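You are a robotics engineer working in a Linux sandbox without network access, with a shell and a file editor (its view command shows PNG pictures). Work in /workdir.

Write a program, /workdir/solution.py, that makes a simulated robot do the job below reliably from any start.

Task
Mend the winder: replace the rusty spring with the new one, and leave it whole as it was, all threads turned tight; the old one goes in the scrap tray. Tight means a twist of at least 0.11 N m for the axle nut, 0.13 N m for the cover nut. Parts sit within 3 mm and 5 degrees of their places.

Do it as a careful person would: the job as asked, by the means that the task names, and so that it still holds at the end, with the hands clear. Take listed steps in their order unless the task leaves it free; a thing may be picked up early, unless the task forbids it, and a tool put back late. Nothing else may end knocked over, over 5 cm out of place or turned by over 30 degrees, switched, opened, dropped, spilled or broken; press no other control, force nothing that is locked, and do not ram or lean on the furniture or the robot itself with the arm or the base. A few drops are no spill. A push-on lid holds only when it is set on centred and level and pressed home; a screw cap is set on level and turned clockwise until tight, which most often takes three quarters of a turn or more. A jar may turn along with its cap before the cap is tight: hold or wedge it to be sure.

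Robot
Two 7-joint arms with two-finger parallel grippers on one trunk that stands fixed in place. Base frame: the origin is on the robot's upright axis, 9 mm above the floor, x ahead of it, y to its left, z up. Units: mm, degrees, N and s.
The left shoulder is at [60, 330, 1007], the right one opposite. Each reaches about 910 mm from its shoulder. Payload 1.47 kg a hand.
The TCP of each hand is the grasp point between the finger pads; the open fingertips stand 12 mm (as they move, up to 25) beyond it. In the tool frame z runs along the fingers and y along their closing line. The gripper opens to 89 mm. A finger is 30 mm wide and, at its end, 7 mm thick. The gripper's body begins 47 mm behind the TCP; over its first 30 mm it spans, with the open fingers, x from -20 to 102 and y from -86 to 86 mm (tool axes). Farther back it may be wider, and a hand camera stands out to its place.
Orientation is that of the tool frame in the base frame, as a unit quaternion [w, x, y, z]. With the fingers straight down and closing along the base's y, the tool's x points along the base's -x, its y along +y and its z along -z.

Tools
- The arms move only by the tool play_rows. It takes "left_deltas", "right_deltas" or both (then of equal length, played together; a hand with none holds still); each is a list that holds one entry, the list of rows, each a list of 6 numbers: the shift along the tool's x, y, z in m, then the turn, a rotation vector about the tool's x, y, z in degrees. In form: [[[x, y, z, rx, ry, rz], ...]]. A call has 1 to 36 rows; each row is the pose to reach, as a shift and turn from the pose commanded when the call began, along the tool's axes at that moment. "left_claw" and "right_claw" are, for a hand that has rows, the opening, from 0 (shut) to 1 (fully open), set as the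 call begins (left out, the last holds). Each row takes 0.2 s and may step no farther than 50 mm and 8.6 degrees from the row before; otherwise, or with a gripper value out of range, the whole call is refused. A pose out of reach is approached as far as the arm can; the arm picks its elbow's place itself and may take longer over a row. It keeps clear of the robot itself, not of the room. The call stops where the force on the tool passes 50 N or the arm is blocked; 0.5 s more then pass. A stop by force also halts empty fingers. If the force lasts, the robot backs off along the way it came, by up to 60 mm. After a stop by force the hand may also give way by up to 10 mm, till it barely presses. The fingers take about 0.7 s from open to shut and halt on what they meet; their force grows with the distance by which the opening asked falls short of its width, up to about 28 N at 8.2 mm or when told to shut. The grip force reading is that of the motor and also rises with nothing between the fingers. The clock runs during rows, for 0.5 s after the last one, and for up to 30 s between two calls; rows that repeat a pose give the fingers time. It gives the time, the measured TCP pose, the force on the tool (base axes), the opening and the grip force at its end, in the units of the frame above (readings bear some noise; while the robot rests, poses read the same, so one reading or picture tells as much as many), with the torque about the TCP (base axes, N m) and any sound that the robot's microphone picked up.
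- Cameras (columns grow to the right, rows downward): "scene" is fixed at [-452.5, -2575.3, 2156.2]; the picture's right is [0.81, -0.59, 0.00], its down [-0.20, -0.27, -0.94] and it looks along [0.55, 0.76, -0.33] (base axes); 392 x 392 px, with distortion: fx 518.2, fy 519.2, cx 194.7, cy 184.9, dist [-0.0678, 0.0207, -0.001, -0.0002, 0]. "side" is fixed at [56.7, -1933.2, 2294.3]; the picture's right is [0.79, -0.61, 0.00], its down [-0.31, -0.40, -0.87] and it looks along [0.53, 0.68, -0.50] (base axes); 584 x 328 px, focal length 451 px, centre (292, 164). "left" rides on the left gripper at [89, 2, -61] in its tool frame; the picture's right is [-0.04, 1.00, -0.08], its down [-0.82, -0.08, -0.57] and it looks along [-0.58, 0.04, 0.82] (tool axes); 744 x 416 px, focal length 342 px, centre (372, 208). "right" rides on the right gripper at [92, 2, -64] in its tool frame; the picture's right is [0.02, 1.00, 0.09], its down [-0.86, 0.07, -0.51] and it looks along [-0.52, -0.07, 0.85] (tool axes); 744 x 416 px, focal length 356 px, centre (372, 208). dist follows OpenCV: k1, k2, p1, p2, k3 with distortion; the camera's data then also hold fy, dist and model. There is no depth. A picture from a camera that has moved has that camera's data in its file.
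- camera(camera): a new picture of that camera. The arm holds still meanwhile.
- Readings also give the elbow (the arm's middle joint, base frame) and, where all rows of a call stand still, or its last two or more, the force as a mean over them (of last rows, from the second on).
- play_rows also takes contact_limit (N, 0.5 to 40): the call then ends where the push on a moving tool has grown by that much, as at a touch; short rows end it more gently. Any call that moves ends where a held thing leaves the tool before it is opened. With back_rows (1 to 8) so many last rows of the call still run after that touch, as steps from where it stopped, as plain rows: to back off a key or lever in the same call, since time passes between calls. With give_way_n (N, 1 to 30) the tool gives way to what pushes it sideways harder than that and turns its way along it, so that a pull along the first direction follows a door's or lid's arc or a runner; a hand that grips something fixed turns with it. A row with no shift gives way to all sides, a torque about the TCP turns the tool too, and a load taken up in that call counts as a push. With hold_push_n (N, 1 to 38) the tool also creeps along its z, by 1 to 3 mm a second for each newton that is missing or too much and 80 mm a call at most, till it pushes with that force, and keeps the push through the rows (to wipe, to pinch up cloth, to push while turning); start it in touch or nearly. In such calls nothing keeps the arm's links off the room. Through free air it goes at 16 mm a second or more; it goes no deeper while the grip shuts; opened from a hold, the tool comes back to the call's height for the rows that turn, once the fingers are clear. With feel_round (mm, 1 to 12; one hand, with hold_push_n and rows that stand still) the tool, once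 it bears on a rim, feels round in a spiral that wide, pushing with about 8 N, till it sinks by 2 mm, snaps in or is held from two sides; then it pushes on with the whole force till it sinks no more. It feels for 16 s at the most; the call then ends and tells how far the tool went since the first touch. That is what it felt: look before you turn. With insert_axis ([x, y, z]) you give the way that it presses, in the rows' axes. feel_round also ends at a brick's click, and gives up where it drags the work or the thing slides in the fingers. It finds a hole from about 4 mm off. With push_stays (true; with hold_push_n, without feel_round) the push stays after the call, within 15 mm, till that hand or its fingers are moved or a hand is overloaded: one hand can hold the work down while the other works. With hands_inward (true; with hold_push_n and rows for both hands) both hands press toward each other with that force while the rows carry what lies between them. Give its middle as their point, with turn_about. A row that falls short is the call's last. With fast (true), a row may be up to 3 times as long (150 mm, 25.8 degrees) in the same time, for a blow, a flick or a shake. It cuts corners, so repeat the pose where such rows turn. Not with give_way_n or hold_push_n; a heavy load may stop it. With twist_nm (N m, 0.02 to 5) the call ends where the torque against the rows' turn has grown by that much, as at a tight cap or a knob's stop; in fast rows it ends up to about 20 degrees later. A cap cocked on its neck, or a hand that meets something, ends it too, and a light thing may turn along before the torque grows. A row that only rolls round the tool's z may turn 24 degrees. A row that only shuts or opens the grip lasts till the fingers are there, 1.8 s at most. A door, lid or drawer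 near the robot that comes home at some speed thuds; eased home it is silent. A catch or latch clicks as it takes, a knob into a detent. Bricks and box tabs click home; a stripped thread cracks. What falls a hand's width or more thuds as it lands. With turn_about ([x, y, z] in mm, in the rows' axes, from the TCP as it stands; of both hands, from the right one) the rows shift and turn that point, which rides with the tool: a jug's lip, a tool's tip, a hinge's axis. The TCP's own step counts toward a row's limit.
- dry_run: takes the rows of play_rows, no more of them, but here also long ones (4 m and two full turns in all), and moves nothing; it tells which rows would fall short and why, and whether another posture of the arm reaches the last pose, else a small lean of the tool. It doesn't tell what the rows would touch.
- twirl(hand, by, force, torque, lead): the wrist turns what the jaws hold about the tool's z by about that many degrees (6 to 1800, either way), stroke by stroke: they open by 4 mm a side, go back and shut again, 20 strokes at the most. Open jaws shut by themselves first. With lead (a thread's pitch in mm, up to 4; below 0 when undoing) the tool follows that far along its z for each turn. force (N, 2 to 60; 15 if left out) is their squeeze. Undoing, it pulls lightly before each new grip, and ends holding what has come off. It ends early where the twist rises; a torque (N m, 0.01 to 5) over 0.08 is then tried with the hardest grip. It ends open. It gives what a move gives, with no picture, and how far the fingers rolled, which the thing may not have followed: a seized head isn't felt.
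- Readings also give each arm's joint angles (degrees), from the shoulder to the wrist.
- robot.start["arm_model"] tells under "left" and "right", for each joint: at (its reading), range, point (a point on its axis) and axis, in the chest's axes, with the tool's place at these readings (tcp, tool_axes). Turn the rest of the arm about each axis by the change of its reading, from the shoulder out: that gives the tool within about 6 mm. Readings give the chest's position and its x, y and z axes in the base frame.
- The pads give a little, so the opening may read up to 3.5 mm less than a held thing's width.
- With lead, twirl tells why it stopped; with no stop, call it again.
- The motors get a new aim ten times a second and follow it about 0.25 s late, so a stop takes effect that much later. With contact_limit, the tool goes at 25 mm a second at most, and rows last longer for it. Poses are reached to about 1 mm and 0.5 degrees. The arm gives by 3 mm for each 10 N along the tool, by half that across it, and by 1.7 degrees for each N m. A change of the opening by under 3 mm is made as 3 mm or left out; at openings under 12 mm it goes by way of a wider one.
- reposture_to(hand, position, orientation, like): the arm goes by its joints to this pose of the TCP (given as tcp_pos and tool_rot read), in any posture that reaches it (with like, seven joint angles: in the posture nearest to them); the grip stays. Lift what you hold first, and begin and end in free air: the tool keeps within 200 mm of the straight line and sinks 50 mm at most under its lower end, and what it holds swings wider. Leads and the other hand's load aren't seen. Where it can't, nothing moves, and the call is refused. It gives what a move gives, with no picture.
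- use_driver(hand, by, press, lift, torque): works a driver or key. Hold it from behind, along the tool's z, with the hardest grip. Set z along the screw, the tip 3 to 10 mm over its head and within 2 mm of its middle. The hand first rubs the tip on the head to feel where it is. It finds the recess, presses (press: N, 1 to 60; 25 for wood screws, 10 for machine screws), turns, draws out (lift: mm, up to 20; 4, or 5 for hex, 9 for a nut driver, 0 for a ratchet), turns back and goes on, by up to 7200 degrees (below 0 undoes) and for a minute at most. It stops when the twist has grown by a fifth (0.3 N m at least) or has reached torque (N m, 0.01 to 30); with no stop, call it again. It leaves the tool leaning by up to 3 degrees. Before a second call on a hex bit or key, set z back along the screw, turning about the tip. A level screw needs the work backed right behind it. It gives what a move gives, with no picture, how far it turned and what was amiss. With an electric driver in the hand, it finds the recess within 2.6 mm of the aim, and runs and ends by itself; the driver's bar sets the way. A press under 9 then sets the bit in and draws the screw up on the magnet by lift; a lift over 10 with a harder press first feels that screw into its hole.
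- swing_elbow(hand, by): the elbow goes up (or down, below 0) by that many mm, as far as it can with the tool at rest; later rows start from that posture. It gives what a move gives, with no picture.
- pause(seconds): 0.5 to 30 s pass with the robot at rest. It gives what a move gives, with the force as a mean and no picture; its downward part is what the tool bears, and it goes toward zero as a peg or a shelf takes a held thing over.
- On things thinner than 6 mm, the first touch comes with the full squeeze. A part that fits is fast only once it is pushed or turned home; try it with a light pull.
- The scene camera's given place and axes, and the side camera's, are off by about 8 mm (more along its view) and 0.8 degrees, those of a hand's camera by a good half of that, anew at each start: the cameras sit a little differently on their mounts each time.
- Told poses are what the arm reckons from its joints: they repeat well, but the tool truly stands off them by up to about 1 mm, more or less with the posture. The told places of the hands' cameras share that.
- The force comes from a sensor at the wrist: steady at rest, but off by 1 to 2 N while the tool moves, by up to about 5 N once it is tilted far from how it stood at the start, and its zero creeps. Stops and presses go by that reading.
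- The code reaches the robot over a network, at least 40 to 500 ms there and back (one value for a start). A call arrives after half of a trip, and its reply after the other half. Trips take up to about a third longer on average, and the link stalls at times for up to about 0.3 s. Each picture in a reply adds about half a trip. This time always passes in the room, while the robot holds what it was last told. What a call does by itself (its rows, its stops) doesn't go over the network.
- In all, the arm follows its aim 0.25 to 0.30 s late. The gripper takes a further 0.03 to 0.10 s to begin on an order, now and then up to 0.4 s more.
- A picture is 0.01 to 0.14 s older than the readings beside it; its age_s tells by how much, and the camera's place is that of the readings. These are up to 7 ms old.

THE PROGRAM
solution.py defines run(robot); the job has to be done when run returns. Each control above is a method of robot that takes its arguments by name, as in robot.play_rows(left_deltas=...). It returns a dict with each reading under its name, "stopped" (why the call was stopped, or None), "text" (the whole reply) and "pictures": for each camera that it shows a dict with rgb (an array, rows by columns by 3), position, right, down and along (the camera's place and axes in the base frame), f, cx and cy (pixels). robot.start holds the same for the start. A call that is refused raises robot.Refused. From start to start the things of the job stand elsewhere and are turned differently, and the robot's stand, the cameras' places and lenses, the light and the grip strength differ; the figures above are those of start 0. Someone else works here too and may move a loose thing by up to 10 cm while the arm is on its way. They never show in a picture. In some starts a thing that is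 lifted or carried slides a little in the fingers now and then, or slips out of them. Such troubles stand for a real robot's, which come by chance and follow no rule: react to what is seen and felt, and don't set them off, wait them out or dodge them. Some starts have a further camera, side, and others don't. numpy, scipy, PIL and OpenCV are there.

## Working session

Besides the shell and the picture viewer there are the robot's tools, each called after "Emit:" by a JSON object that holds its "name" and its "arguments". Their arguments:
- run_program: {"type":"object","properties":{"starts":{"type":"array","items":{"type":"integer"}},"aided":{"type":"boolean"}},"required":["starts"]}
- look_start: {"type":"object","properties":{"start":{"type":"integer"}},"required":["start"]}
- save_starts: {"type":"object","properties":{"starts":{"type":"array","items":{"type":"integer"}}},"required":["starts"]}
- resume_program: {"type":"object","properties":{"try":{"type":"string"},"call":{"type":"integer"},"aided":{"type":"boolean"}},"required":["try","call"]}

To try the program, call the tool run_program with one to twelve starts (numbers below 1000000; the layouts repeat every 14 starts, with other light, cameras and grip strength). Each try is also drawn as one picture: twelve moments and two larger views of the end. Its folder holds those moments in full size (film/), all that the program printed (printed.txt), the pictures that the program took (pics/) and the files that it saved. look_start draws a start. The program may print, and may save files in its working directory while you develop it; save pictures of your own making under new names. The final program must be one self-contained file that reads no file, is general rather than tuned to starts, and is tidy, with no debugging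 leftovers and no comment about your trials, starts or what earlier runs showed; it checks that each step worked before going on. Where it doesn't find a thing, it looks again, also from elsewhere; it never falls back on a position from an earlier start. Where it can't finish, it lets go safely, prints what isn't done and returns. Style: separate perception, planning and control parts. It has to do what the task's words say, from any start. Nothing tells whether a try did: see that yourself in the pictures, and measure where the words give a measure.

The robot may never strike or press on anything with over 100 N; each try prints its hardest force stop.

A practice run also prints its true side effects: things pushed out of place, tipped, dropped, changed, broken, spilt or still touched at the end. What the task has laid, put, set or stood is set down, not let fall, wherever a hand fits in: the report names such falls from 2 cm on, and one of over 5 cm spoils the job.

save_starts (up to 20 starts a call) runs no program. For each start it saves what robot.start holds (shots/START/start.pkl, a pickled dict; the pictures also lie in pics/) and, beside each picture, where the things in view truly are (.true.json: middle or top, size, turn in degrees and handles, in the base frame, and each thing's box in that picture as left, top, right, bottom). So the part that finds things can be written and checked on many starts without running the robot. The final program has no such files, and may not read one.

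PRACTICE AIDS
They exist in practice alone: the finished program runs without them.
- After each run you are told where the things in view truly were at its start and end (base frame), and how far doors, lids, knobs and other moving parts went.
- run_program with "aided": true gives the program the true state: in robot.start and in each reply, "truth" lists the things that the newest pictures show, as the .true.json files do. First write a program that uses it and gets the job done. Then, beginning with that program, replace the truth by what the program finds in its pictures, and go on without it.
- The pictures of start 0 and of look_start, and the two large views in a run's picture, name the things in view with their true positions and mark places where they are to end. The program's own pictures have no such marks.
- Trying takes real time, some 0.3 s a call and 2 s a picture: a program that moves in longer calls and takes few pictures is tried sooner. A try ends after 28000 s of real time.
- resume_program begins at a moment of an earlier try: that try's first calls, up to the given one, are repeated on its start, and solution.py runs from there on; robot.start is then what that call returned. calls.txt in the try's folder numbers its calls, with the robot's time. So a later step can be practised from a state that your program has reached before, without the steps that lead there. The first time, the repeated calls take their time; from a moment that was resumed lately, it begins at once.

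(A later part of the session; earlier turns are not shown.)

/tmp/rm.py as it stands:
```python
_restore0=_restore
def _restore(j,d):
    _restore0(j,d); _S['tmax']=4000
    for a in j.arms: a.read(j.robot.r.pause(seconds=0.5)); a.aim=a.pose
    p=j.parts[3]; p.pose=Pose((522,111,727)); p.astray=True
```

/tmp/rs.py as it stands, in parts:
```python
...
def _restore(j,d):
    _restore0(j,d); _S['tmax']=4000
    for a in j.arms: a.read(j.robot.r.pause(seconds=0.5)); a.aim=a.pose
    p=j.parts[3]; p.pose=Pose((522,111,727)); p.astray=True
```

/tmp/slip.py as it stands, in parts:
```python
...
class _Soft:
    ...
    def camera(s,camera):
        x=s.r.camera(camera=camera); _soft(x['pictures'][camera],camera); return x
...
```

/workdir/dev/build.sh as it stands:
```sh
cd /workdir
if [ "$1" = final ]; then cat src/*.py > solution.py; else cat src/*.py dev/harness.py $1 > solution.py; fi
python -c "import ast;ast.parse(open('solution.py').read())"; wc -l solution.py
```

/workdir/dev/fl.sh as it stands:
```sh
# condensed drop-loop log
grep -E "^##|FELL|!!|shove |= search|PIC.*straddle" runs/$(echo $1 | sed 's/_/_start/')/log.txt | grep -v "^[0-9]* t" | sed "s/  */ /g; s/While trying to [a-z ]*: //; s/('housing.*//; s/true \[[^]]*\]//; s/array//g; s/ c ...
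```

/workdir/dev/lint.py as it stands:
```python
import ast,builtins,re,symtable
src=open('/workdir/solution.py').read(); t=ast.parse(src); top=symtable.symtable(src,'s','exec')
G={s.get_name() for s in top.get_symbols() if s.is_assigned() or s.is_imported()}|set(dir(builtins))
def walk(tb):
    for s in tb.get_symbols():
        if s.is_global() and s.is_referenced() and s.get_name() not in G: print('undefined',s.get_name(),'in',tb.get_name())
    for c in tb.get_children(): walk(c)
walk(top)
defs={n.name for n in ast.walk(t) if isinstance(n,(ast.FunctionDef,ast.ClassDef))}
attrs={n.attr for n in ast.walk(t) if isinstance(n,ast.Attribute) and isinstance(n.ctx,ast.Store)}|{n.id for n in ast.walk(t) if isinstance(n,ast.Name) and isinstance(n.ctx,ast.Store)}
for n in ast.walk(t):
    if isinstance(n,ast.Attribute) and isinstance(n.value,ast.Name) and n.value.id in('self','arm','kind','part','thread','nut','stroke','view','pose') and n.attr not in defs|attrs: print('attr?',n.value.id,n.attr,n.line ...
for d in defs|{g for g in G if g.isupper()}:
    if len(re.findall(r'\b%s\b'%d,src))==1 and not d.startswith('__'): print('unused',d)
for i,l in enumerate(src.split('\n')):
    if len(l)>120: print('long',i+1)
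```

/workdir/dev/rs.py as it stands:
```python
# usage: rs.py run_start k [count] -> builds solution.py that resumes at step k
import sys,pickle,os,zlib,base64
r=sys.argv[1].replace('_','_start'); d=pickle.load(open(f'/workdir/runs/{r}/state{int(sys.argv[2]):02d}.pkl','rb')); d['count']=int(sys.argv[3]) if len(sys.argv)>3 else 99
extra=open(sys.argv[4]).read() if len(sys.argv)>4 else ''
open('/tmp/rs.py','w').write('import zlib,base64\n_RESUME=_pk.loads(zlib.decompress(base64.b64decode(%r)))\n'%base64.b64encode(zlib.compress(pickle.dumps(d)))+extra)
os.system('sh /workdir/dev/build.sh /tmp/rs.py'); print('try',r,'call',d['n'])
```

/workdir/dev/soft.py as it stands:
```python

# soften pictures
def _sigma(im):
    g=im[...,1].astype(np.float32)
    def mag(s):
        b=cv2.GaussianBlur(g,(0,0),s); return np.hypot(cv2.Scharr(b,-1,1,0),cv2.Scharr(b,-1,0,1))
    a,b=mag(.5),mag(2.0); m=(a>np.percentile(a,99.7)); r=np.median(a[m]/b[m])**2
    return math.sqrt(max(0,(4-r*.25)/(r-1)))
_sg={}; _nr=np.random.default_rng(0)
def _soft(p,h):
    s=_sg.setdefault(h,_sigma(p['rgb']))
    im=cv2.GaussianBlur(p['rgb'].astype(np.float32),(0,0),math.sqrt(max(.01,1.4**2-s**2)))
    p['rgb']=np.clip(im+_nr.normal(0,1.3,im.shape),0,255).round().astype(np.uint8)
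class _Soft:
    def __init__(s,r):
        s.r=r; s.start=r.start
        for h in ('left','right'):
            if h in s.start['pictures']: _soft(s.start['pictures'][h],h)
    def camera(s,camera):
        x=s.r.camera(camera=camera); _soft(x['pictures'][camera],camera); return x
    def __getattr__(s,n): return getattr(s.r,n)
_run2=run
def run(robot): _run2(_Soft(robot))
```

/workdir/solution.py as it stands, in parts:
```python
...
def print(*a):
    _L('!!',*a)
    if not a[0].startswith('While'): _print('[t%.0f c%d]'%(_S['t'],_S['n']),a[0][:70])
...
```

```bash
cd /workdir && sh dev/fl.sh 058_302 5000 | tr ';' '\n'; grep " grip [LR]" runs/058_start302/log.txt | head; cat >> /tmp/rm.py < dev/soft.py; sed -i 's/522,111,727/587,100,745/' /tmp/rm.py;  python dev/rs.py 057_302 10 1 /tmp/rm.py; sed -i "s/j.robot.r.pause/j.robot.r.pause/" solution.py
```

```text
## 10 fit the axle nut call 269 
 = search axle nut [522. 111.2 723.8] y0.0 l0.0  y26 tilt 180 ERR [0. -0.8 -3.7] 
275 PIC v003 str 
!! the axle nut lies the other way up. 
 = search^ axle nut [522.4 111.1 725.7] y0.0 l0.0  y26 tilt 180 ERR [0.4 -0.9 -1.8] 
283 PIC v006 str 
296 PIC v008 str 
!! the axle nut stood on its head. 
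(none x2)  = search axle nut [552.9 -68.9 740.6] y-20.3 l0.0  y132 tilt 0 ERR [-0.1 -0.9 -1.9] 
315 PIC v012 str 
!! The winder is mended and the rusty spring is in the scrap tray. 

   grip L 82 y-4 t45 room-0.1
   grip L 82 y-4 t45 room-0.1
   grip R 82 y-4 t45 room-0.1
   grip L 86 y-4 t45 room-0.4
   grip L 86 y-4 t45 room-0.4
   grip R 86 y-4 t45 room-0.4
   grip L 0 y-4 t0 room26.4
   grip L 0 y-4 t0 room50.4
   grip L 0 y-4 t0 room50.4
2159 solution.py
try 057_start302 call 269
```

Emit:
{"name": "resume_program", "arguments": {"try": "057_start302", "call": 342, "aided": true}}

```text
start 302: the program ran to its end; ended at 936 s after 78 calls; force stops 0; side effects: none; picture: runs/059_start302/film.png
truly, at the start (base frame, mm): new spring middle [766.0, 13.0, 748.0], turned 176.0 degrees; winder cover middle [736.0, 135.0, 780.0], turned -94.0 degrees; cover nut middle [699.0, 199.0, 788.0], turned -58.0 degrees; cover nut middle [773.0, 70.0, 788.0], turned -92.0 degrees; winder scrap top [685.0, -117.0, 746.0], turned 164.0 degrees; scrap tray middle [685.0, -117.0, 754.0], turned 164.0 degrees; winder work board middle [696.0, 137.0, 739.0], turned -94.0 degrees; winder housing middle [736.0, 135.0, 767.0], turned -94.0 degrees
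truly, at the end (base frame, mm): new spring middle [737.0, 156.0, 752.0], turned -157.0 degrees; strap reel middle [738.0, 156.0, 771.0], turned -68.0 degrees; guide roller middle [703.0, 87.0, 758.0], turned -105.0 degrees; guide roller middle [734.0, 84.0, 758.0], turned -113.0 degrees; winder cover middle [736.0, 311.0, 764.0], turned -94.0 degrees; axle nut middle [737.0, 156.0, 790.0], turned -154.0 degrees; cover nut middle [620.0, 66.0, 748.0], turned 136.0 degrees; rusty spring middle [686.0, -118.0, 752.0], turned -108.0 degrees; winder scrap top [685.0, -118.0, 746.0], turned 164.0 degrees; scrap tray middle [685.0, -118.0, 754.0], turned 164.0 degrees; winder work board middle [696.0, 137.0, 739.0], turned -94.0 degrees; winder housing middle [736.0, 134.0, 767.0], turned -94.0 degrees
[t936 c345] The winder is mended and the rusty spring is in the scrap tray.
```

```bash
cd /workdir && sh dev/fl.sh 059_302 5000 | tr ';' '\n'; diff -r dev/src_v3 src; sh dev/build.sh final; python dev/lint.py; md5sum solution.py
```

```text
## 10 fit the axle nut call 269 
(none x6)  = search_ axle nut [588.5 99.5 747.9] y174.0 l90.0  y84 tilt 90 ERR [0.5 0.5 0.4] 
 shove plan_righting (([558.5, 99.5, 784.4]), 'y90 l0', ([42., 0., 0.])) 
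!! the axle nut lay on its side. 
(none x2)  = search axle nut [605. 97.1 739.3] y174.0 l0.0  y151 tilt 0 ERR [-0. -0.9 -3.2] 
287 PIC v007 str 
!! The winder is mended and the rusty spring is in the scrap tray. 

diff -r dev/src_v3/b_shapes.py src/b_shapes.py
94a95,103
>     @property
>     def looks(self):
>         """Its outline with an empty bore and, where it can be so, with the bright tip of its pin in there."""
>         if self is COVER or self.on_head:
>             return [self.outline]
>         bore = self.outline[:, 9] < 0
>         tip = ring(0.6 * apart(self.outline[bore], (0, 0)).max(), self.entry, 1)
>         return [self.outline, np.vstack([self.outline[~bore], tip])]
> 
diff -r dev/src_v3/d_find.py src/d_find.py
159,160c159,163
<     return best_of([fit_pose([view], kind.outline, Pose(point - UP * kind.face[2]), spread, (4, 3, 2, 2))
<                     for _, point in round_marks(view, kind, near, span, others)], 0.65, 0.6)
---
>     sightings = []
>     for (roundness, point), outline in itertools.product(round_marks(view, kind, near, span, others), kind.looks):
>         sightings.append(fit_pose([view], outline, Pose(point - UP * kind.face[2]), spread, (4, 3, 2, 2)))
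>         sightings[-1].support += min(0.1, roundness - 0.45)
>     return best_of(sightings, 0.65, 0.6)
241c244
<     def fits(tilts, turns, tip):
---
>     def fits(outline, tilts, tip):
245a249
>         about_face = outline - kind.face[2] * np.eye(11)[2]
248d251
<     about_face = kind.outline - kind.face[2] * np.eye(11)[2]
251,252c254,255
<     upright = fits([np.zeros(3)], turns, 0)
<     askew = [] if best_of(upright, 0.88, 0.6) else fits(tilts, turns, 12)
---
>     upright = [sighting for outline in kind.looks for sighting in fits(outline, [np.zeros(3)], 0)]
>     askew = [] if best_of(upright, 0.88, 0.6) else fits(kind.outline, tilts, 12)
330a334,338
> 
>     def bare_round(self, point, distance):
>         """Points on the bare board, right up to its edge, within a distance of a point."""
>         bare = cv2.dilate(self.bare.astype(np.uint8), np.ones((3, 3), np.uint8)) > 0
>         return self.points[bare & (apart(self.points, point) < distance)]
diff -r dev/src_v3/e_plan.py src/e_plan.py
209a210,214
> def tips_upright(way, pose):
>     """Whether a push this way goes from the head of a lying nut toward its collar."""
>     return way @ pose.axis < -0.6 * np.linalg.norm(way)
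> 
> 
215c220
<         height = kind.radius * (0.5 if along @ pose.axis < -0.6 else -0.4)
---
>         height = kind.radius * (0.5 if tips_upright(way, pose) else -0.4)
diff -r dev/src_v3/g_job.py src/g_job.py
7a8
>     shove: Shove = None  # how it was last shoved, since it was last in a hand
194a196,202
>     def floor_under(self, kind, pose):
>         """The height of the board, or of the bench for a part that has fallen off it."""
>         return self.level - BOARD_THICKNESS * (kind.solid(pose, 0)[:, 2].min() < self.level - 8)
> 
>     def is_off_board(self, part):
>         return self.floor_under(part.kind, part.pose) < self.level
> 
231,232c239,240
<         sunk = self.level - part.kind.solid(pose, 0)[:, 2].min()
<         pose = pose.raised(sunk if 0 < sunk < 8 else 0)
---
>         floor = self.floor_under(part.kind, pose)
>         pose = pose.raised(max(0, floor - part.kind.solid(pose, 0)[:, 2].min()))
237c245
<         z = seat.p[2] if apart(upright.p, seat.p) < 3.5 else self.level
---
>         z = seat.p[2] if apart(upright.p, seat.p) < 3.5 else floor
317c325
<         arm.part, arm.hold = part, Pose(hold.p * (1, 0, 1), hold.R)
---
>         arm.part, arm.hold, part.shove = part, Pose(hold.p * (1, 0, 1), hold.R), None
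361c369,370
<         return np.vstack([self.winder @ HOUSING_BULK, self.tray @ TRAY_RIM, *self.bumps]
---
>         board = self.board.bare_round(part.pose.p, 50 * self.is_off_board(part))
>         return np.vstack([self.winder @ HOUSING_BULK, self.tray @ TRAY_RIM, board, *self.bumps]
366c375
<         floor = self.level - BOARD_THICKNESS * (part.pose.p[2] < self.level - 5)
---
>         floor = self.floor_under(part.kind, part.pose)
377a387
>                     part.shove = shove
410,411c420,423
<         else:
<             self.shove(nut, plan_righting)
---
>             return
>         if nut.shove is not None and tips_upright(nut.shove.way, nut.pose):  # it only slid: try its other end
>             nut.pose = nut.pose @ Pose(UP * nut.kind.height, rotation((180, 0, 0)))
>         self.shove(nut, plan_righting)
423c435,436
<         if grips[arm].room < 2 and part is not self.cover and self.shove(part, plan_freeing):
---
>         may_be_shoved = part is not self.cover and not self.is_off_board(part)
>         if grips[arm].room < 2 and may_be_shoved and self.shove(part, plan_freeing):
2025 solution.py
52d33281b7de5881b6d9adb4e7a8a543  solution.py
```

Emit:
{"name": "run_program", "arguments": {"starts": [7001,7002,7003,7004,7005,7006,7007,7008,7009,7010,7011,7012]}}

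```text
start 7001: the program ran to its end; ended at 1024 s after 530 calls; force stops 0; side effects: none; picture: runs/060_start7001/film.png
truly, at the start (base frame, mm): new spring middle [654.0, -69.0, 758.0], turned -44.0 degrees; winder cover middle [730.0, 93.0, 789.0], turned -88.0 degrees; cover nut middle [687.0, 154.0, 797.0], turned -88.0 degrees; cover nut middle [773.0, 33.0, 797.0], turned -88.0 degrees; winder scrap top [719.0, -176.0, 756.0], turned -83.0 degrees; scrap tray middle [719.0, -176.0, 764.0], turned -83.0 degrees; winder work board middle [690.0, 92.0, 749.0], turned -88.0 degrees; winder housing middle [730.0, 93.0, 777.0], turned -88.0 degrees
truly, at the end (base frame, mm): new spring middle [730.0, 115.0, 762.0], turned -44.0 degrees; winder cover middle [731.0, 93.0, 789.0], turned -88.0 degrees; cover nut middle [689.0, 154.0, 797.0], turned -42.0 degrees; cover nut middle [774.0, 32.0, 797.0], turned -146.0 degrees; rusty spring middle [720.0, -176.0, 762.0], turned -83.0 degrees; winder scrap top [720.0, -176.0, 756.0], turned -83.0 degrees; scrap tray middle [720.0, -176.0, 764.0], turned -83.0 degrees; winder work board middle [691.0, 91.0, 749.0], turned -88.0 degrees; winder housing middle [731.0, 93.0, 777.0], turned -88.0 degrees
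The winder is mended and the rusty spring is in the scrap tray.

start 7002: the program ran to its end; ended at 989 s after 523 calls; force stops 0; side effects: none; picture: runs/060_start7002/film.png
truly, at the start (base frame, mm): new spring middle [705.0, -38.0, 753.0], turned 76.0 degrees; winder cover middle [726.0, 116.0, 785.0], turned -89.0 degrees; cover nut middle [683.0, 177.0, 792.0], turned -89.0 degrees; cover nut middle [768.0, 55.0, 794.0], turned 174.0 degrees; winder scrap top [705.0, -140.0, 751.0], turned 7.0 degrees; scrap tray middle [705.0, -140.0, 759.0], turned 7.0 degrees; winder work board middle [685.0, 115.0, 744.0], turned -89.0 degrees
truly, at the end (base frame, mm): new spring middle [725.0, 137.0, 757.0], turned 75.0 degrees; winder cover middle [725.0, 115.0, 785.0], turned -89.0 degrees; cover nut middle [684.0, 177.0, 792.0], turned -27.0 degrees; cover nut middle [768.0, 54.0, 792.0], turned 32.0 degrees; rusty spring middle [706.0, -141.0, 757.0], turned -82.0 degrees; winder scrap top [705.0, -141.0, 751.0], turned 7.0 degrees; scrap tray middle [705.0, -141.0, 759.0], turned 7.0 degrees; winder work board middle [686.0, 115.0, 744.0], turned -89.0 degrees; winder housing middle [726.0, 115.0, 773.0], turned -89.0 degrees
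The winder is mended and the rusty spring is in the scrap tray.

start 7003: the program ran to its end; ended at 1034 s after 488 calls; force stops 0; side effects: none; picture: runs/060_start7003/film.png
truly, at the start (base frame, mm): new spring middle [640.0, 1.0, 759.0], turned 97.0 degrees; winder cover middle [736.0, 146.0, 791.0], turned -92.0 degrees; cover nut middle [697.0, 209.0, 799.0], turned 32.0 degrees; cover nut middle [774.0, 82.0, 799.0], turned 173.0 degrees; winder scrap top [819.0, -114.0, 757.0], turned 152.0 degrees; winder work board middle [696.0, 147.0, 750.0], turned -92.0 degrees; winder housing middle [736.0, 145.0, 778.0], turned -92.0 degrees
truly, at the end (base frame, mm): new spring middle [737.0, 168.0, 763.0], turned 96.0 degrees; winder cover middle [735.0, 147.0, 790.0], turned -93.0 degrees; cover nut middle [773.0, 82.0, 798.0], turned 3.0 degrees; rusty spring middle [819.0, -113.0, 763.0], turned -118.0 degrees; winder scrap top [819.0, -113.0, 757.0], turned 153.0 degrees; winder work board middle [695.0, 147.0, 750.0], turned -92.0 degrees; winder housing middle [735.0, 146.0, 778.0], turned -93.0 degrees; scrap tray middle [819.0, -113.0, 765.0], turned 153.0 degrees; shutter winder leaflet middle [1000.0, 130.0, 870.0], turned -92.0 degrees
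The winder is mended and the rusty spring is in the scrap tray.

start 7004: the program ran to its end; ended at 1003 s after 506 calls; force stops 0; side effects: none; picture: runs/060_start7004/film.png
truly, at the start (base frame, mm): new spring middle [821.0, -20.0, 747.0], turned -89.0 degrees; winder cover middle [720.0, 97.0, 779.0], turned -90.0 degrees; cover nut middle [679.0, 159.0, 786.0], turned -90.0 degrees; winder scrap top [692.0, -150.0, 745.0], turned -98.0 degrees; scrap tray middle [692.0, -150.0, 753.0], turned -98.0 degrees; winder work board middle [680.0, 97.0, 738.0], turned -90.0 degrees; winder housing middle [720.0, 97.0, 766.0], turned -90.0 degrees
truly, at the end (base frame, mm): new spring middle [720.0, 119.0, 751.0], turned -110.0 degrees; winder cover middle [719.0, 97.0, 779.0], turned -91.0 degrees; cover nut middle [680.0, 159.0, 786.0], turned -37.0 degrees; cover nut middle [761.0, 35.0, 786.0], turned 59.0 degrees; rusty spring middle [691.0, -150.0, 751.0], turned -98.0 degrees; winder scrap top [692.0, -150.0, 745.0], turned -98.0 degrees; scrap tray middle [692.0, -150.0, 753.0], turned -98.0 degrees; winder work board middle [680.0, 97.0, 738.0], turned -90.0 degrees; winder housing middle [720.0, 97.0, 766.0], turned -91.0 degrees; shutter winder leaflet middle [968.0, 132.0, 859.0], turned -93.0 degrees
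The winder is mended and the rusty spring is in the scrap tray.

start 7005: the program ran to its end; ended at 1021 s after 485 calls; force stops 0; side effects: none; picture: runs/060_start7005/film.png
truly, at the start (base frame, mm): new spring middle [610.0, 52.0, 757.0], turned 119.0 degrees; winder cover middle [730.0, 124.0, 788.0], turned -86.0 degrees; cover nut middle [685.0, 183.0, 796.0], turned -86.0 degrees; cover nut middle [775.0, 65.0, 797.0], turned -151.0 degrees; winder scrap top [750.0, -109.0, 755.0], turned 134.0 degrees; winder work board middle [690.0, 121.0, 748.0], turned -86.0 degrees; scrap tray middle [750.0, -109.0, 763.0], turned 134.0 degrees; winder housing middle [730.0, 124.0, 776.0], turned -86.0 degrees
truly, at the end (base frame, mm): winder cover middle [730.0, 125.0, 788.0], turned -87.0 degrees; cover nut middle [686.0, 183.0, 796.0], turned -27.0 degrees; cover nut middle [775.0, 65.0, 796.0], turned 65.0 degrees; rusty spring middle [750.0, -109.0, 761.0], turned -45.0 degrees; winder scrap top [751.0, -109.0, 755.0], turned 134.0 degrees; winder work board middle [690.0, 121.0, 748.0], turned -86.0 degrees; winder housing middle [730.0, 124.0, 776.0], turned -87.0 degrees; scrap tray middle [751.0, -109.0, 763.0], turned 134.0 degrees
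The winder is mended and the rusty spring is in the scrap tray.

start 7006: the program ran to its end; ended at 1001 s after 542 calls; force stops 0; side effects: none; picture: runs/060_start7006/film.png
truly, at the start (base frame, mm): new spring middle [645.0, 82.0, 744.0], turned 133.0 degrees; winder cover middle [737.0, 119.0, 775.0], turned -87.0 degrees; cover nut middle [692.0, 178.0, 783.0], turned -87.0 degrees; cover nut middle [782.0, 59.0, 784.0], turned -8.0 degrees; winder scrap top [756.0, -132.0, 742.0], turned -88.0 degrees; scrap tray middle [756.0, -132.0, 750.0], turned -88.0 degrees
truly, at the end (base frame, mm): new spring middle [736.0, 141.0, 748.0], turned 163.0 degrees; winder cover middle [737.0, 119.0, 775.0], turned -87.0 degrees; cover nut middle [693.0, 179.0, 783.0], turned -30.0 degrees; cover nut middle [782.0, 59.0, 783.0], turned -138.0 degrees; rusty spring middle [757.0, -131.0, 748.0], turned -107.0 degrees; winder scrap top [757.0, -132.0, 742.0], turned -88.0 degrees; winder work board middle [698.0, 116.0, 735.0], turned -87.0 degrees; scrap tray middle [757.0, -132.0, 750.0], turned -88.0 degrees; winder housing middle [738.0, 119.0, 763.0], turned -87.0 degrees
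While trying to take off the rusty spring: the rusty spring slipped out.
While trying to lay the rusty spring in the scrap tray: a finger met something beside the rusty spring.
The winder is mended and the rusty spring is in the scrap tray.

start 7007: the program ran to its end; ended at 1009 s after 509 calls; force stops 0; side effects: none; picture: runs/060_start7007/film.png
truly, at the start (base frame, mm): new spring middle [725.0, -86.0, 748.0], turned 164.0 degrees; winder cover middle [708.0, 66.0, 779.0], turned -83.0 degrees; cover nut middle [660.0, 122.0, 788.0], turned -34.0 degrees; cover nut middle [756.0, 9.0, 787.0], turned -83.0 degrees; winder scrap top [752.0, -179.0, 746.0], turned 12.0 degrees; scrap tray middle [752.0, -179.0, 754.0], turned 12.0 degrees; winder work board middle [669.0, 61.0, 739.0], turned -83.0 degrees
truly, at the end (base frame, mm): new spring middle [705.0, 89.0, 752.0], turned 164.0 degrees; winder cover middle [707.0, 67.0, 779.0], turned -84.0 degrees; cover nut middle [661.0, 123.0, 787.0], turned 83.0 degrees; cover nut middle [756.0, 9.0, 787.0], turned -160.0 degrees; rusty spring middle [751.0, -178.0, 752.0], turned -78.0 degrees; winder scrap top [752.0, -178.0, 746.0], turned 12.0 degrees; scrap tray middle [752.0, -178.0, 754.0], turned 12.0 degrees; winder housing middle [708.0, 66.0, 767.0], turned -84.0 degrees; winder work board middle [669.0, 61.0, 739.0], turned -83.0 degrees
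The winder is mended and the rusty spring is in the scrap tray.

start 7008: the program ran to its end; ended at 930 s after 531 calls; force stops 0; side effects: winder housing tipped; winder housing was pushed out of place; picture: runs/060_start7008/film.png
truly, at the start (base frame, mm): new spring middle [766.0, 13.0, 748.0], turned 176.0 degrees; winder cover middle [736.0, 135.0, 780.0], turned -94.0 degrees; cover nut middle [699.0, 199.0, 788.0], turned -58.0 degrees; winder scrap top [685.0, -117.0, 746.0], turned 164.0 degrees; winder work board middle [696.0, 137.0, 739.0], turned -94.0 degrees; winder housing middle [736.0, 135.0, 767.0], turned -94.0 degrees; scrap tray middle [685.0, -117.0, 754.0], turned 164.0 degrees
truly, at the end (base frame, mm): new spring middle [621.0, 172.0, 748.0], turned -139.0 degrees; strap reel middle [609.0, 337.0, 755.0], turned -93.0 degrees; winder cover middle [737.0, 312.0, 764.0], turned -95.0 degrees; axle nut middle [635.0, 259.0, 748.0], turned -126.0 degrees; cover nut middle [685.0, 22.0, 748.0], turned 140.0 degrees; rusty spring middle [686.0, -117.0, 752.0], turned -94.0 degrees; winder scrap top [685.0, -117.0, 746.0], turned 164.0 degrees; winder work board middle [696.0, 137.0, 739.0], turned -94.0 degrees; scrap tray middle [685.0, -117.0, 754.0], turned 164.0 degrees; winder housing middle [828.0, 142.0, 763.0], turned -62.0 degrees
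While trying to take off the reel: the reel found no footing.
While trying to lay the rusty spring in the scrap tray: the rusty spring is not to be seen where it was.
While trying to fit the new spring: the new spring slipped out.
While trying to fit the new spring: the new spring is not to be seen where it was.
While trying to fit the new spring: the winder is not where it was.
While trying to fit the new spring: the winder is not where it was.
While trying to fit the new spring: the winder is not where it was.
While trying to fit the new spring: the winder is not where it was.
While trying to fit the new spring: the winder is not where it was.
While trying to fit the new spring: the winder is not where it was.
While trying to fit the new spring: the winder is not where it was.
While trying to fit the new spring: the winder is not where it was.
While trying to fit the new spring: the winder is not where it was.
While trying to fit the new spring: the new spring slipped out.
While trying to fit the new spring: the winder is not where it was.
While trying to fit the new spring: the winder is not where it was.
While trying to fit the new spring: the winder is not where it was.
While trying to fit the new spring: the winder is not where it was.
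Stopping: could not fit the new spring.
Not done: fit the new spring; fit the reel; fit the axle nut; fit the cover; fit the cover nut; fit the cover nut; see that the rusty spring is still in the tray.

start 7009: the program ran to its end; ended at 1209 s after 554 calls; force stops 0; side effects: none; picture: runs/060_start7009/film.png
truly, at the start (base frame, mm): new spring middle [624.0, 75.0, 752.0], turned -121.0 degrees; winder cover middle [745.0, 123.0, 784.0], turned -83.0 degrees; cover nut middle [697.0, 180.0, 792.0], turned 61.0 degrees; winder scrap top [744.0, -140.0, 750.0], turned 168.0 degrees; scrap tray middle [744.0, -140.0, 758.0], turned 168.0 degrees; winder work board middle [705.0, 118.0, 743.0], turned -83.0 degrees; winder housing middle [745.0, 123.0, 771.0], turned -83.0 degrees
truly, at the end (base frame, mm): new spring middle [743.0, 144.0, 756.0], turned -72.0 degrees; winder cover middle [744.0, 123.0, 783.0], turned -84.0 degrees; cover nut middle [698.0, 180.0, 791.0], turned -172.0 degrees; cover nut middle [793.0, 66.0, 791.0], turned -145.0 degrees; rusty spring middle [744.0, -141.0, 756.0], turned -96.0 degrees; winder scrap top [744.0, -141.0, 750.0], turned 168.0 degrees; scrap tray middle [744.0, -141.0, 758.0], turned 168.0 degrees; winder work board middle [705.0, 118.0, 743.0], turned -83.0 degrees; winder housing middle [745.0, 123.0, 771.0], turned -84.0 degrees
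The winder is mended and the rusty spring is in the scrap tray.

start 7010: the program ran to its end; ended at 960 s after 501 calls; force stops 0; side effects: none; picture: runs/060_start7010/film.png
truly, at the start (base frame, mm): new spring middle [792.0, -5.0, 742.0], turned -175.0 degrees; winder cover middle [728.0, 117.0, 773.0], turned -95.0 degrees; cover nut middle [692.0, 183.0, 781.0], turned 130.0 degrees; cover nut middle [764.0, 52.0, 782.0], turned 47.0 degrees; winder scrap top [678.0, -137.0, 740.0], turned -5.0 degrees; winder work board middle [688.0, 121.0, 733.0], turned -95.0 degrees; winder housing middle [728.0, 117.0, 761.0], turned -95.0 degrees; scrap tray middle [678.0, -137.0, 748.0], turned -5.0 degrees
truly, at the end (base frame, mm): new spring middle [730.0, 139.0, 746.0], turned -179.0 degrees; winder cover middle [727.0, 118.0, 773.0], turned -95.0 degrees; cover nut middle [692.0, 183.0, 781.0], turned -97.0 degrees; cover nut middle [763.0, 52.0, 781.0], turned -128.0 degrees; rusty spring middle [679.0, -136.0, 746.0], turned -95.0 degrees; winder scrap top [678.0, -137.0, 740.0], turned -5.0 degrees; scrap tray middle [678.0, -137.0, 748.0], turned -5.0 degrees; winder work board middle [688.0, 121.0, 733.0], turned -95.0 degrees; winder housing middle [728.0, 118.0, 761.0], turned -95.0 degrees
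The winder is mended and the rusty spring is in the scrap tray.

start 7011: the program ran to its end; ended at 1049 s after 526 calls; force stops 0; side effects: none; picture: runs/060_start7011/film.png
truly, at the start (base frame, mm): new spring middle [694.0, -20.0, 758.0], turned 87.0 degrees; winder cover middle [723.0, 113.0, 789.0], turned -88.0 degrees; cover nut middle [680.0, 173.0, 797.0], turned -88.0 degrees; cover nut middle [766.0, 53.0, 798.0], turned 100.0 degrees; winder scrap top [732.0, -128.0, 756.0], turned 104.0 degrees; scrap tray middle [732.0, -128.0, 764.0], turned 104.0 degrees
truly, at the end (base frame, mm): new spring middle [722.0, 136.0, 762.0], turned 86.0 degrees; winder cover middle [722.0, 114.0, 789.0], turned -88.0 degrees; cover nut middle [680.0, 174.0, 797.0], turned -25.0 degrees; cover nut middle [765.0, 52.0, 797.0], turned -69.0 degrees; rusty spring middle [731.0, -127.0, 762.0], turned -72.0 degrees; winder scrap top [731.0, -128.0, 756.0], turned 104.0 degrees; scrap tray middle [731.0, -128.0, 764.0], turned 104.0 degrees; winder work board middle [683.0, 112.0, 749.0], turned -88.0 degrees; winder housing middle [723.0, 113.0, 777.0], turned -88.0 degrees
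While trying to lay the rusty spring in the scrap tray: the rusty spring slipped out.
The winder is mended and the rusty spring is in the scrap tray.

start 7012: the program ran to its end; ended at 990 s after 495 calls; force stops 0; side effects: none; picture: runs/060_start7012/film.png
truly, at the start (base frame, mm): new spring middle [697.0, -51.0, 759.0], turned -119.0 degrees; winder cover middle [734.0, 114.0, 790.0], turned -87.0 degrees; cover nut middle [689.0, 173.0, 798.0], turned 9.0 degrees; cover nut middle [778.0, 54.0, 799.0], turned 3.0 degrees; winder scrap top [748.0, -139.0, 757.0], turned 19.0 degrees
truly, at the end (base frame, mm): new spring middle [732.0, 136.0, 763.0], turned -120.0 degrees; winder cover middle [733.0, 115.0, 790.0], turned -87.0 degrees; cover nut middle [689.0, 174.0, 798.0], turned 144.0 degrees; cover nut middle [778.0, 54.0, 798.0], turned -171.0 degrees; rusty spring middle [747.0, -139.0, 763.0], turned -70.0 degrees; winder scrap top [747.0, -139.0, 757.0], turned 19.0 degrees; scrap tray middle [747.0, -139.0, 765.0], turned 19.0 degrees; winder work board middle [694.0, 112.0, 750.0], turned -87.0 degrees; winder housing middle [733.0, 114.0, 778.0], turned -87.0 degrees
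The winder is mended and the rusty spring is in the scrap tray.
```

View /workdir/runs/060_start7008/film.png

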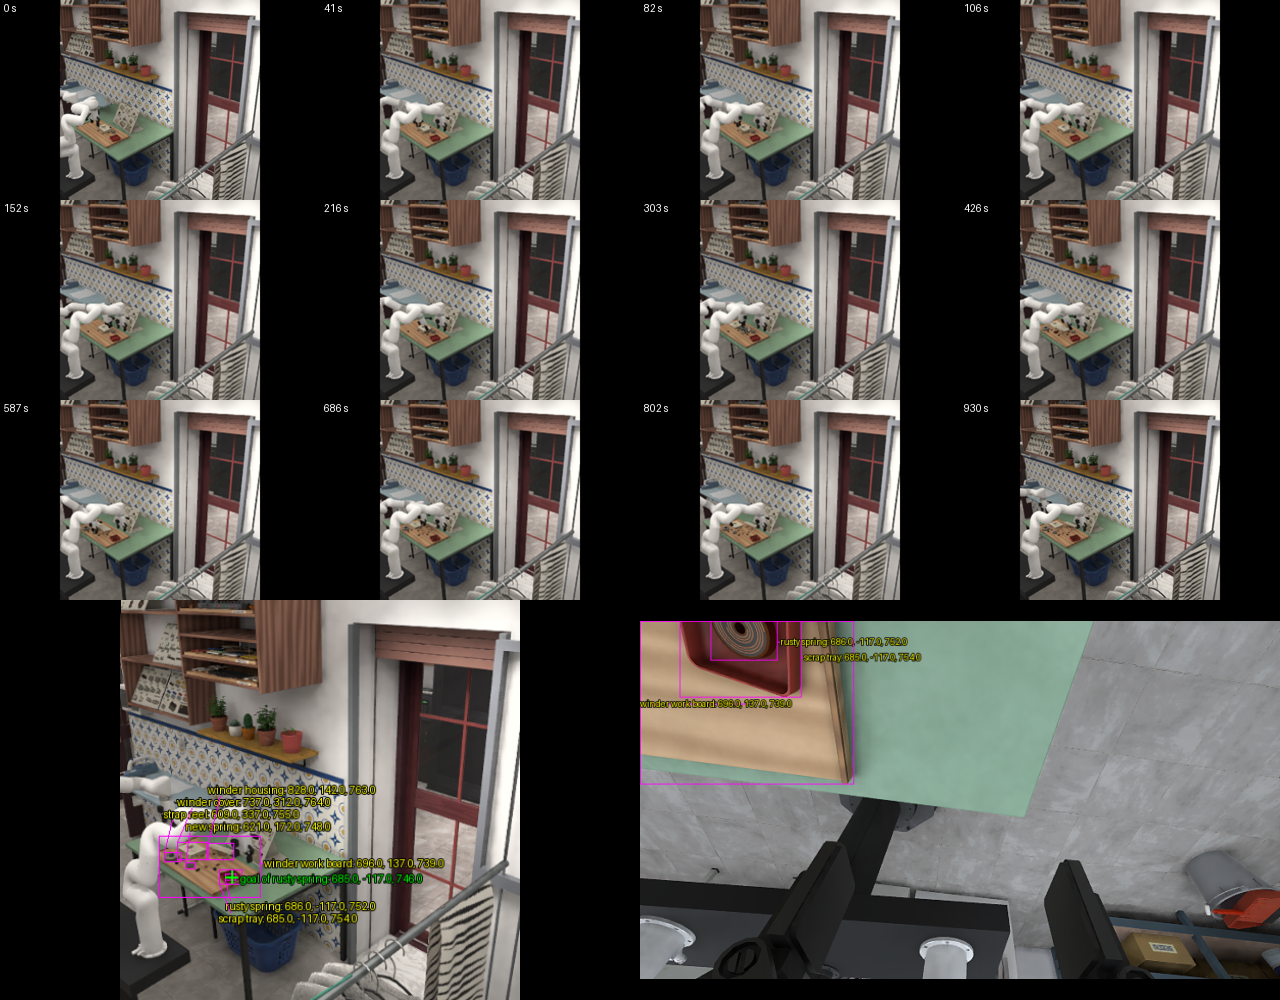

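```bash
cd /workdir && cp solution.py dev/solution_v4.py && cp -r src dev/src_v4 && ls runs/060_start7008/pics | grep png | tr '\n' ' ' | sed 's/.png//g'; grep camera runs/060_start7008/calls.txt | awk '{printf "%d:c%s,t%d ", NR,$1,$2}'; ls runs/060_start7008/film
```

```text
000_left 000_right 000_scene 000_side 005_left 007_left 010_left 012_left 014_left 017_left 019_left 022_left 024_left 066_left 069_left 136_left 138_left 150_left 152_left 191_left 193_left 201_left 212_left 214_left 217_left 229_left 231_left 233_left 235_left 237_left 239_left 242_left 244_left 246_left 248_left 250_left 253_left 255_left 257_left 261_left 263_left 265_left 267_left 270_left 272_left 284_left 287_right 294_right 302_left 304_left 306_left 314_left 316_left 318_left 323_left 325_left 327_left 338_left 340_left 348_left 354_left 356_left 358_left 366_left 374_left 376_left 378_left 386_left 395_left 397_left 399_left 407_left 413_left 415_left 417_left 425_left 431_left 433_left 435_left 442_left 449_left 451_left 453_left 460_left 466_left 468_left 470_left 478_left 484_left 486_left 488_left 495_left 502_left 504_left 506_left 516_left 518_left 520_left 527_left 534_left 536_left 538_left 545_left 551_left 553_left 555_left 563_left 569_left 571_left 573_left 580_left 1:c4,t9 2:c6,t11 3:c8,t14 4:c10,t15 5:c12,t17 6:c14,t20 7:c16,t24 8:c18,t27 9:c20,t29 10:c51,t104 11:c53,t106 12:c108,t217 13:c110,t219 14:c121,t238 15:c123,t240 16:c156,t321 17:c158,t323 18:c166,t333 19:c176,t354 20:c178,t356 21:c180,t360 22:c191,t381 23:c193,t383 24:c195,t386 25:c197,t391 26:c199,t396 27:c201,t399 28:c203,t403 29:c205,t408 30:c207,t413 31:c209,t418 32:c211,t422 33:c213,t425 34:c215,t429 35:c217,t432 36:c221,t437 37:c223,t440 38:c225,t442 39:c227,t445 40:c229,t450 41:c231,t454 42:c242,t474 43:c245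,t481 44:c252,t490 45:c259,t504 46:c261,t506 47:c263,t508 48:c271,t519 49:c273,t521 50:c275,t525 51:c279,t529 52:c281,t531 53:c283,t535 54:c294,t553 55:c296,t555 56:c303,t565 57:c309,t576 58:c311,t578 59:c313,t582 60:c320,t592 61:c328,t608 62:c330,t610 63:c332,t614 64:c339,t625 65:c348,t642 66:c350,t643 67:c352,t647 68:c359,t658 69:c365,t669 70:c367,t671 71:c369,t674 72:c376,t685 73:c382,t696 74:c384,t698 75:c386,t702 76:c393,t712 77:c399,t722 78:c401,t724 79:c403,t727 80:c410,t737 81:c416,t748 82:c418,t750 83:c420,t753 84:c427,t763 85:c433,t775 86:c435,t776 87:c437,t780 88:c444,t791 89:c450,t802 90:c452,t804 91:c454,t807 92:c464,t821 93:c466,t823 94:c468,t827 95:c475,t836 96:c481,t848 97:c483,t850 98:c485,t853 99:c492,t864 100:c498,t875 101:c500,t876 102:c502,t880 103:c509,t890 104:c515,t901 105:c517,t903 106:c519,t907 107:c526,t917 00_0s.png
01_41s.png
02_82s.png
03_106s.png
04_152s.png
05_216s.png
06_303s.png
07_426s.png
08_587s.png
09_686s.png
10_802s.png
11_930s.png
```

```bash
cd /workdir && cat > dev/pp.py <<'E'
# usage: pp.py run_start cols scale n,n,n (camera call ordinals, 1-based)
import sys,glob,cv2,numpy as np
r=sys.argv[1].replace('_','_start'); fs=[f for f in sorted(glob.glob(f'/workdir/runs/{r}/pics/*.png'),key=lambda f:int(f.split('/')[-1].split('_')[0])) if '/000_' not in f]
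cols,s=int(sys.argv[2]),float(sys.argv[3]); ims=[]
for n in sys.argv[4].split(','):
    im=cv2.resize(cv2.imread(fs[int(n)-1])[::-1,::-1],None,fx=s,fy=s,interpolation=cv2.INTER_AREA); cv2.putText(im,n,(3,16),0,.6,(0,255,255),2); ims.append(im)
while len(ims)%cols: ims.append(0*ims[0])
cv2.imwrite('/workdir/view/a.png',np.vstack([np.hstack(ims[i:i+cols]) for i in range(0,len(ims),cols)]))
E
python dev/pp.py 060_7008 3 0.65 45,47,48,50,51,53,54,55,56,57,59,60
```

```text
(no output)
```

View /workdir/view/a.png

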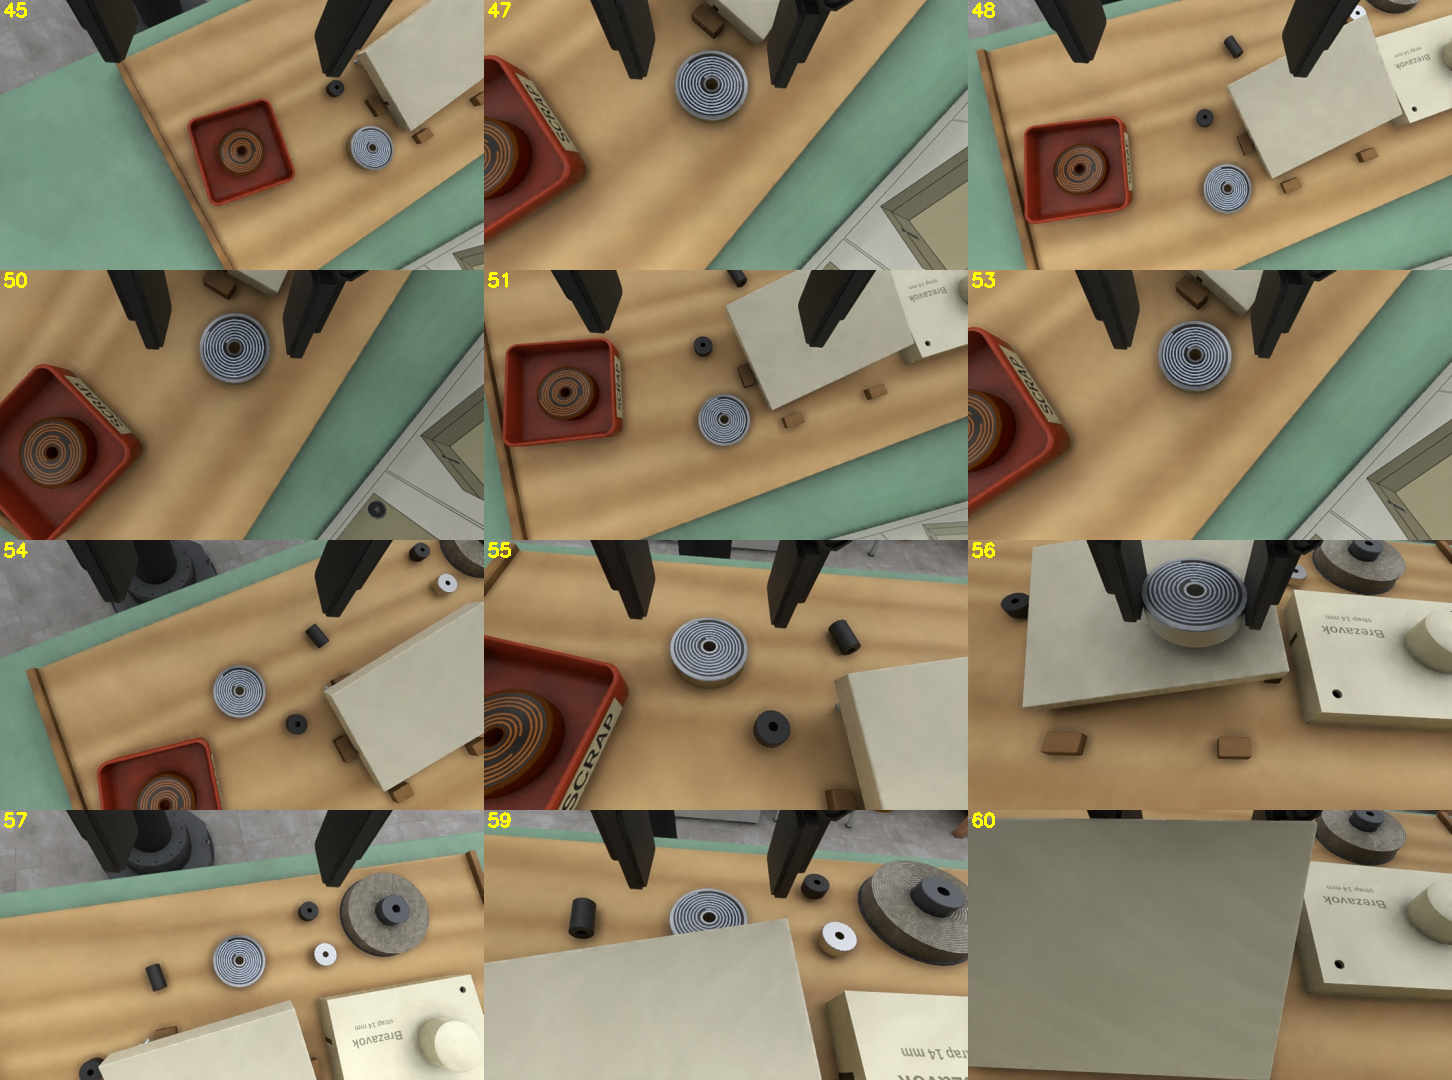

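```bash
cd /workdir && python dev/pp.py 060_7008 2 1 16,17,18,19,20,22; sed -n 156,178p runs/060_start7008/calls.txt | tr '\n' ';'
```

```text
156 321.5 s camera;157 323.3 s play_rows;158 323.4 s camera;159 324.6 s play_rows;160 326.5 s play_rows;161 327.7 s play_rows;162 329.3 s play_rows;163 330.3 s play_rows;164 331.4 s play_rows;165 333.6 s play_rows;166 333.6 s camera;167 335.9 s play_rows;168 338.8 s play_rows;169 341.5 s play_rows;170 344.4 s play_rows;171 346.8 s play_rows;172 350.1 s play_rows;173 351.6 s play_rows;174 353.0 s play_rows;175 354.7 s play_rows;176 354.7 s camera;177 356.4 s play_rows;178 356.4 s camera;
```

View /workdir/view/a.png

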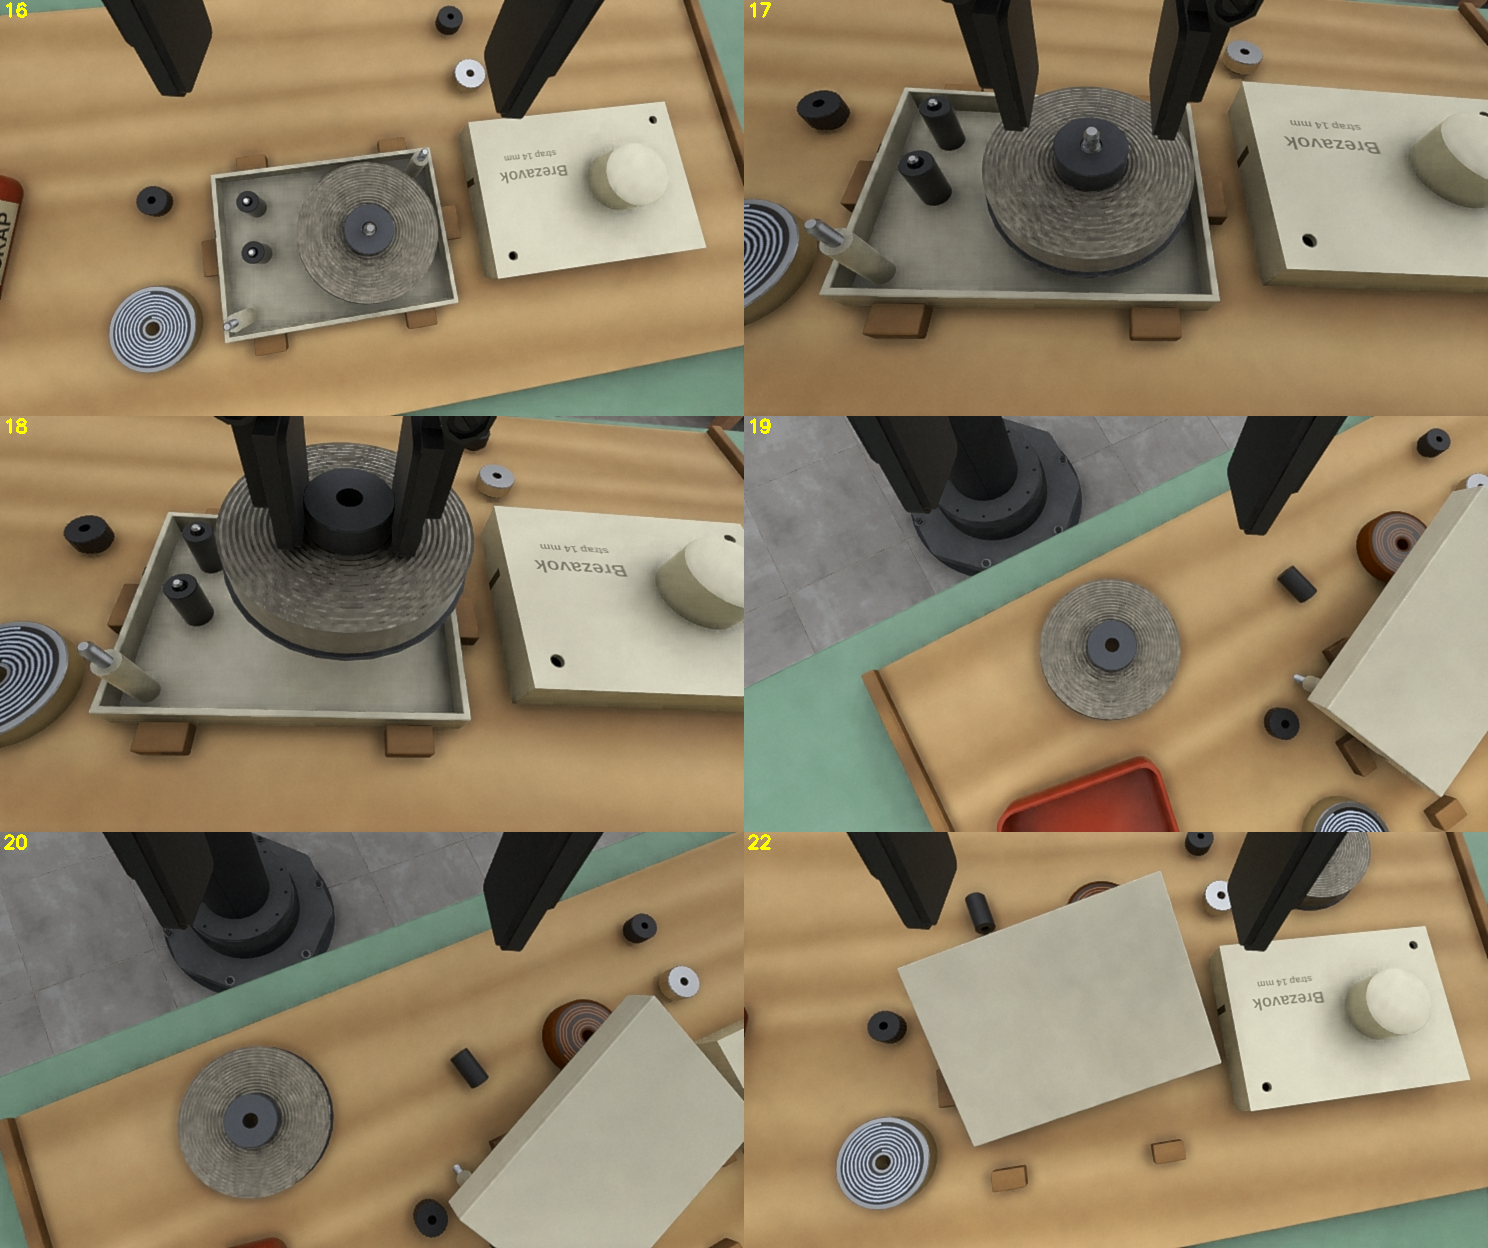

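```bash
cd /workdir && cat > dev/peek.py <<'E'
import numpy as np
def run(robot):
    s=robot.start
    print('stopped',s.get('stopped'))
    print([l for l in s['text'].split('\n') if not l.startswith(('right_','chest','left_joint','left_elbow'))][:14])
    r=robot.camera(camera='left')
    for t in r['truth']:
        if t['name'] in ('strap reel','winder housing','rusty spring'): print(t['name'],t['centre'],t['yaw'],t['tilt'],t.get('foot_top_z'))
E
cp dev/peek.py solution.py
```

```text
(no output)
```

Emit:
{"name": "resume_program", "arguments": {"try": "060_start7008", "call": 165, "aided": true}}

```text
start 7008: the program ran to its end; ended at 334 s after 1 calls; force stops 0; side effects: winder reel is still touched; picture: runs/061_start7008/film.png
truly, at the start (base frame, mm): new spring middle [766.0, 13.0, 748.0], turned 176.0 degrees; winder cover middle [736.0, 135.0, 780.0], turned -94.0 degrees; cover nut middle [699.0, 199.0, 788.0], turned -58.0 degrees; winder scrap top [685.0, -117.0, 746.0], turned 164.0 degrees; winder work board middle [696.0, 137.0, 739.0], turned -94.0 degrees; winder housing middle [736.0, 135.0, 767.0], turned -94.0 degrees; scrap tray middle [685.0, -117.0, 754.0], turned 164.0 degrees
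truly, at the end (base frame, mm): new spring middle [766.0, 13.0, 748.0], turned 176.0 degrees; strap reel middle [737.0, 156.0, 808.0], turned -93.0 degrees; guide roller middle [703.0, 86.0, 758.0], turned -95.0 degrees; guide roller middle [734.0, 85.0, 758.0], turned -94.0 degrees; winder cover middle [737.0, 312.0, 764.0], turned -95.0 degrees; axle nut middle [635.0, 259.0, 748.0], turned -126.0 degrees; cover nut middle [587.0, 256.0, 748.0], turned 94.0 degrees; cover nut middle [685.0, 22.0, 748.0], turned 140.0 degrees; winder scrap top [685.0, -117.0, 746.0], turned 164.0 degrees; winder housing middle [736.0, 134.0, 767.0], turned -94.0 degrees; winder work board middle [696.0, 137.0, 739.0], turned -94.0 degrees; scrap tray middle [685.0, -117.0, 754.0], turned 164.0 degrees; shutter winder leaflet middle [1012.0, 38.0, 860.0], turned -100.0 degrees
stopped None
['t: 333.6', 'left_tcp_pos: [738.0, 155.2, 837.3]', 'left_tool_rot: [0.001, 0.999, -0.039, 0.002]', 'left_wrist_force: [0.1, 0.1, -2.1]', 'left_torque: [-0.02, 0.01, -0.01]', 'left_finger_gap: 30.0', 'left_grip_force: 28.7', "left joints allow a turn about the tool's z of: [200.0, -180.0]"]
strap reel [737.0, 156.0, 808.0] -93.0 0 [795.0, 821.0]
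winder housing [736.0, 134.0, 767.0] -94.0 0 [742.0, 793.0]
```

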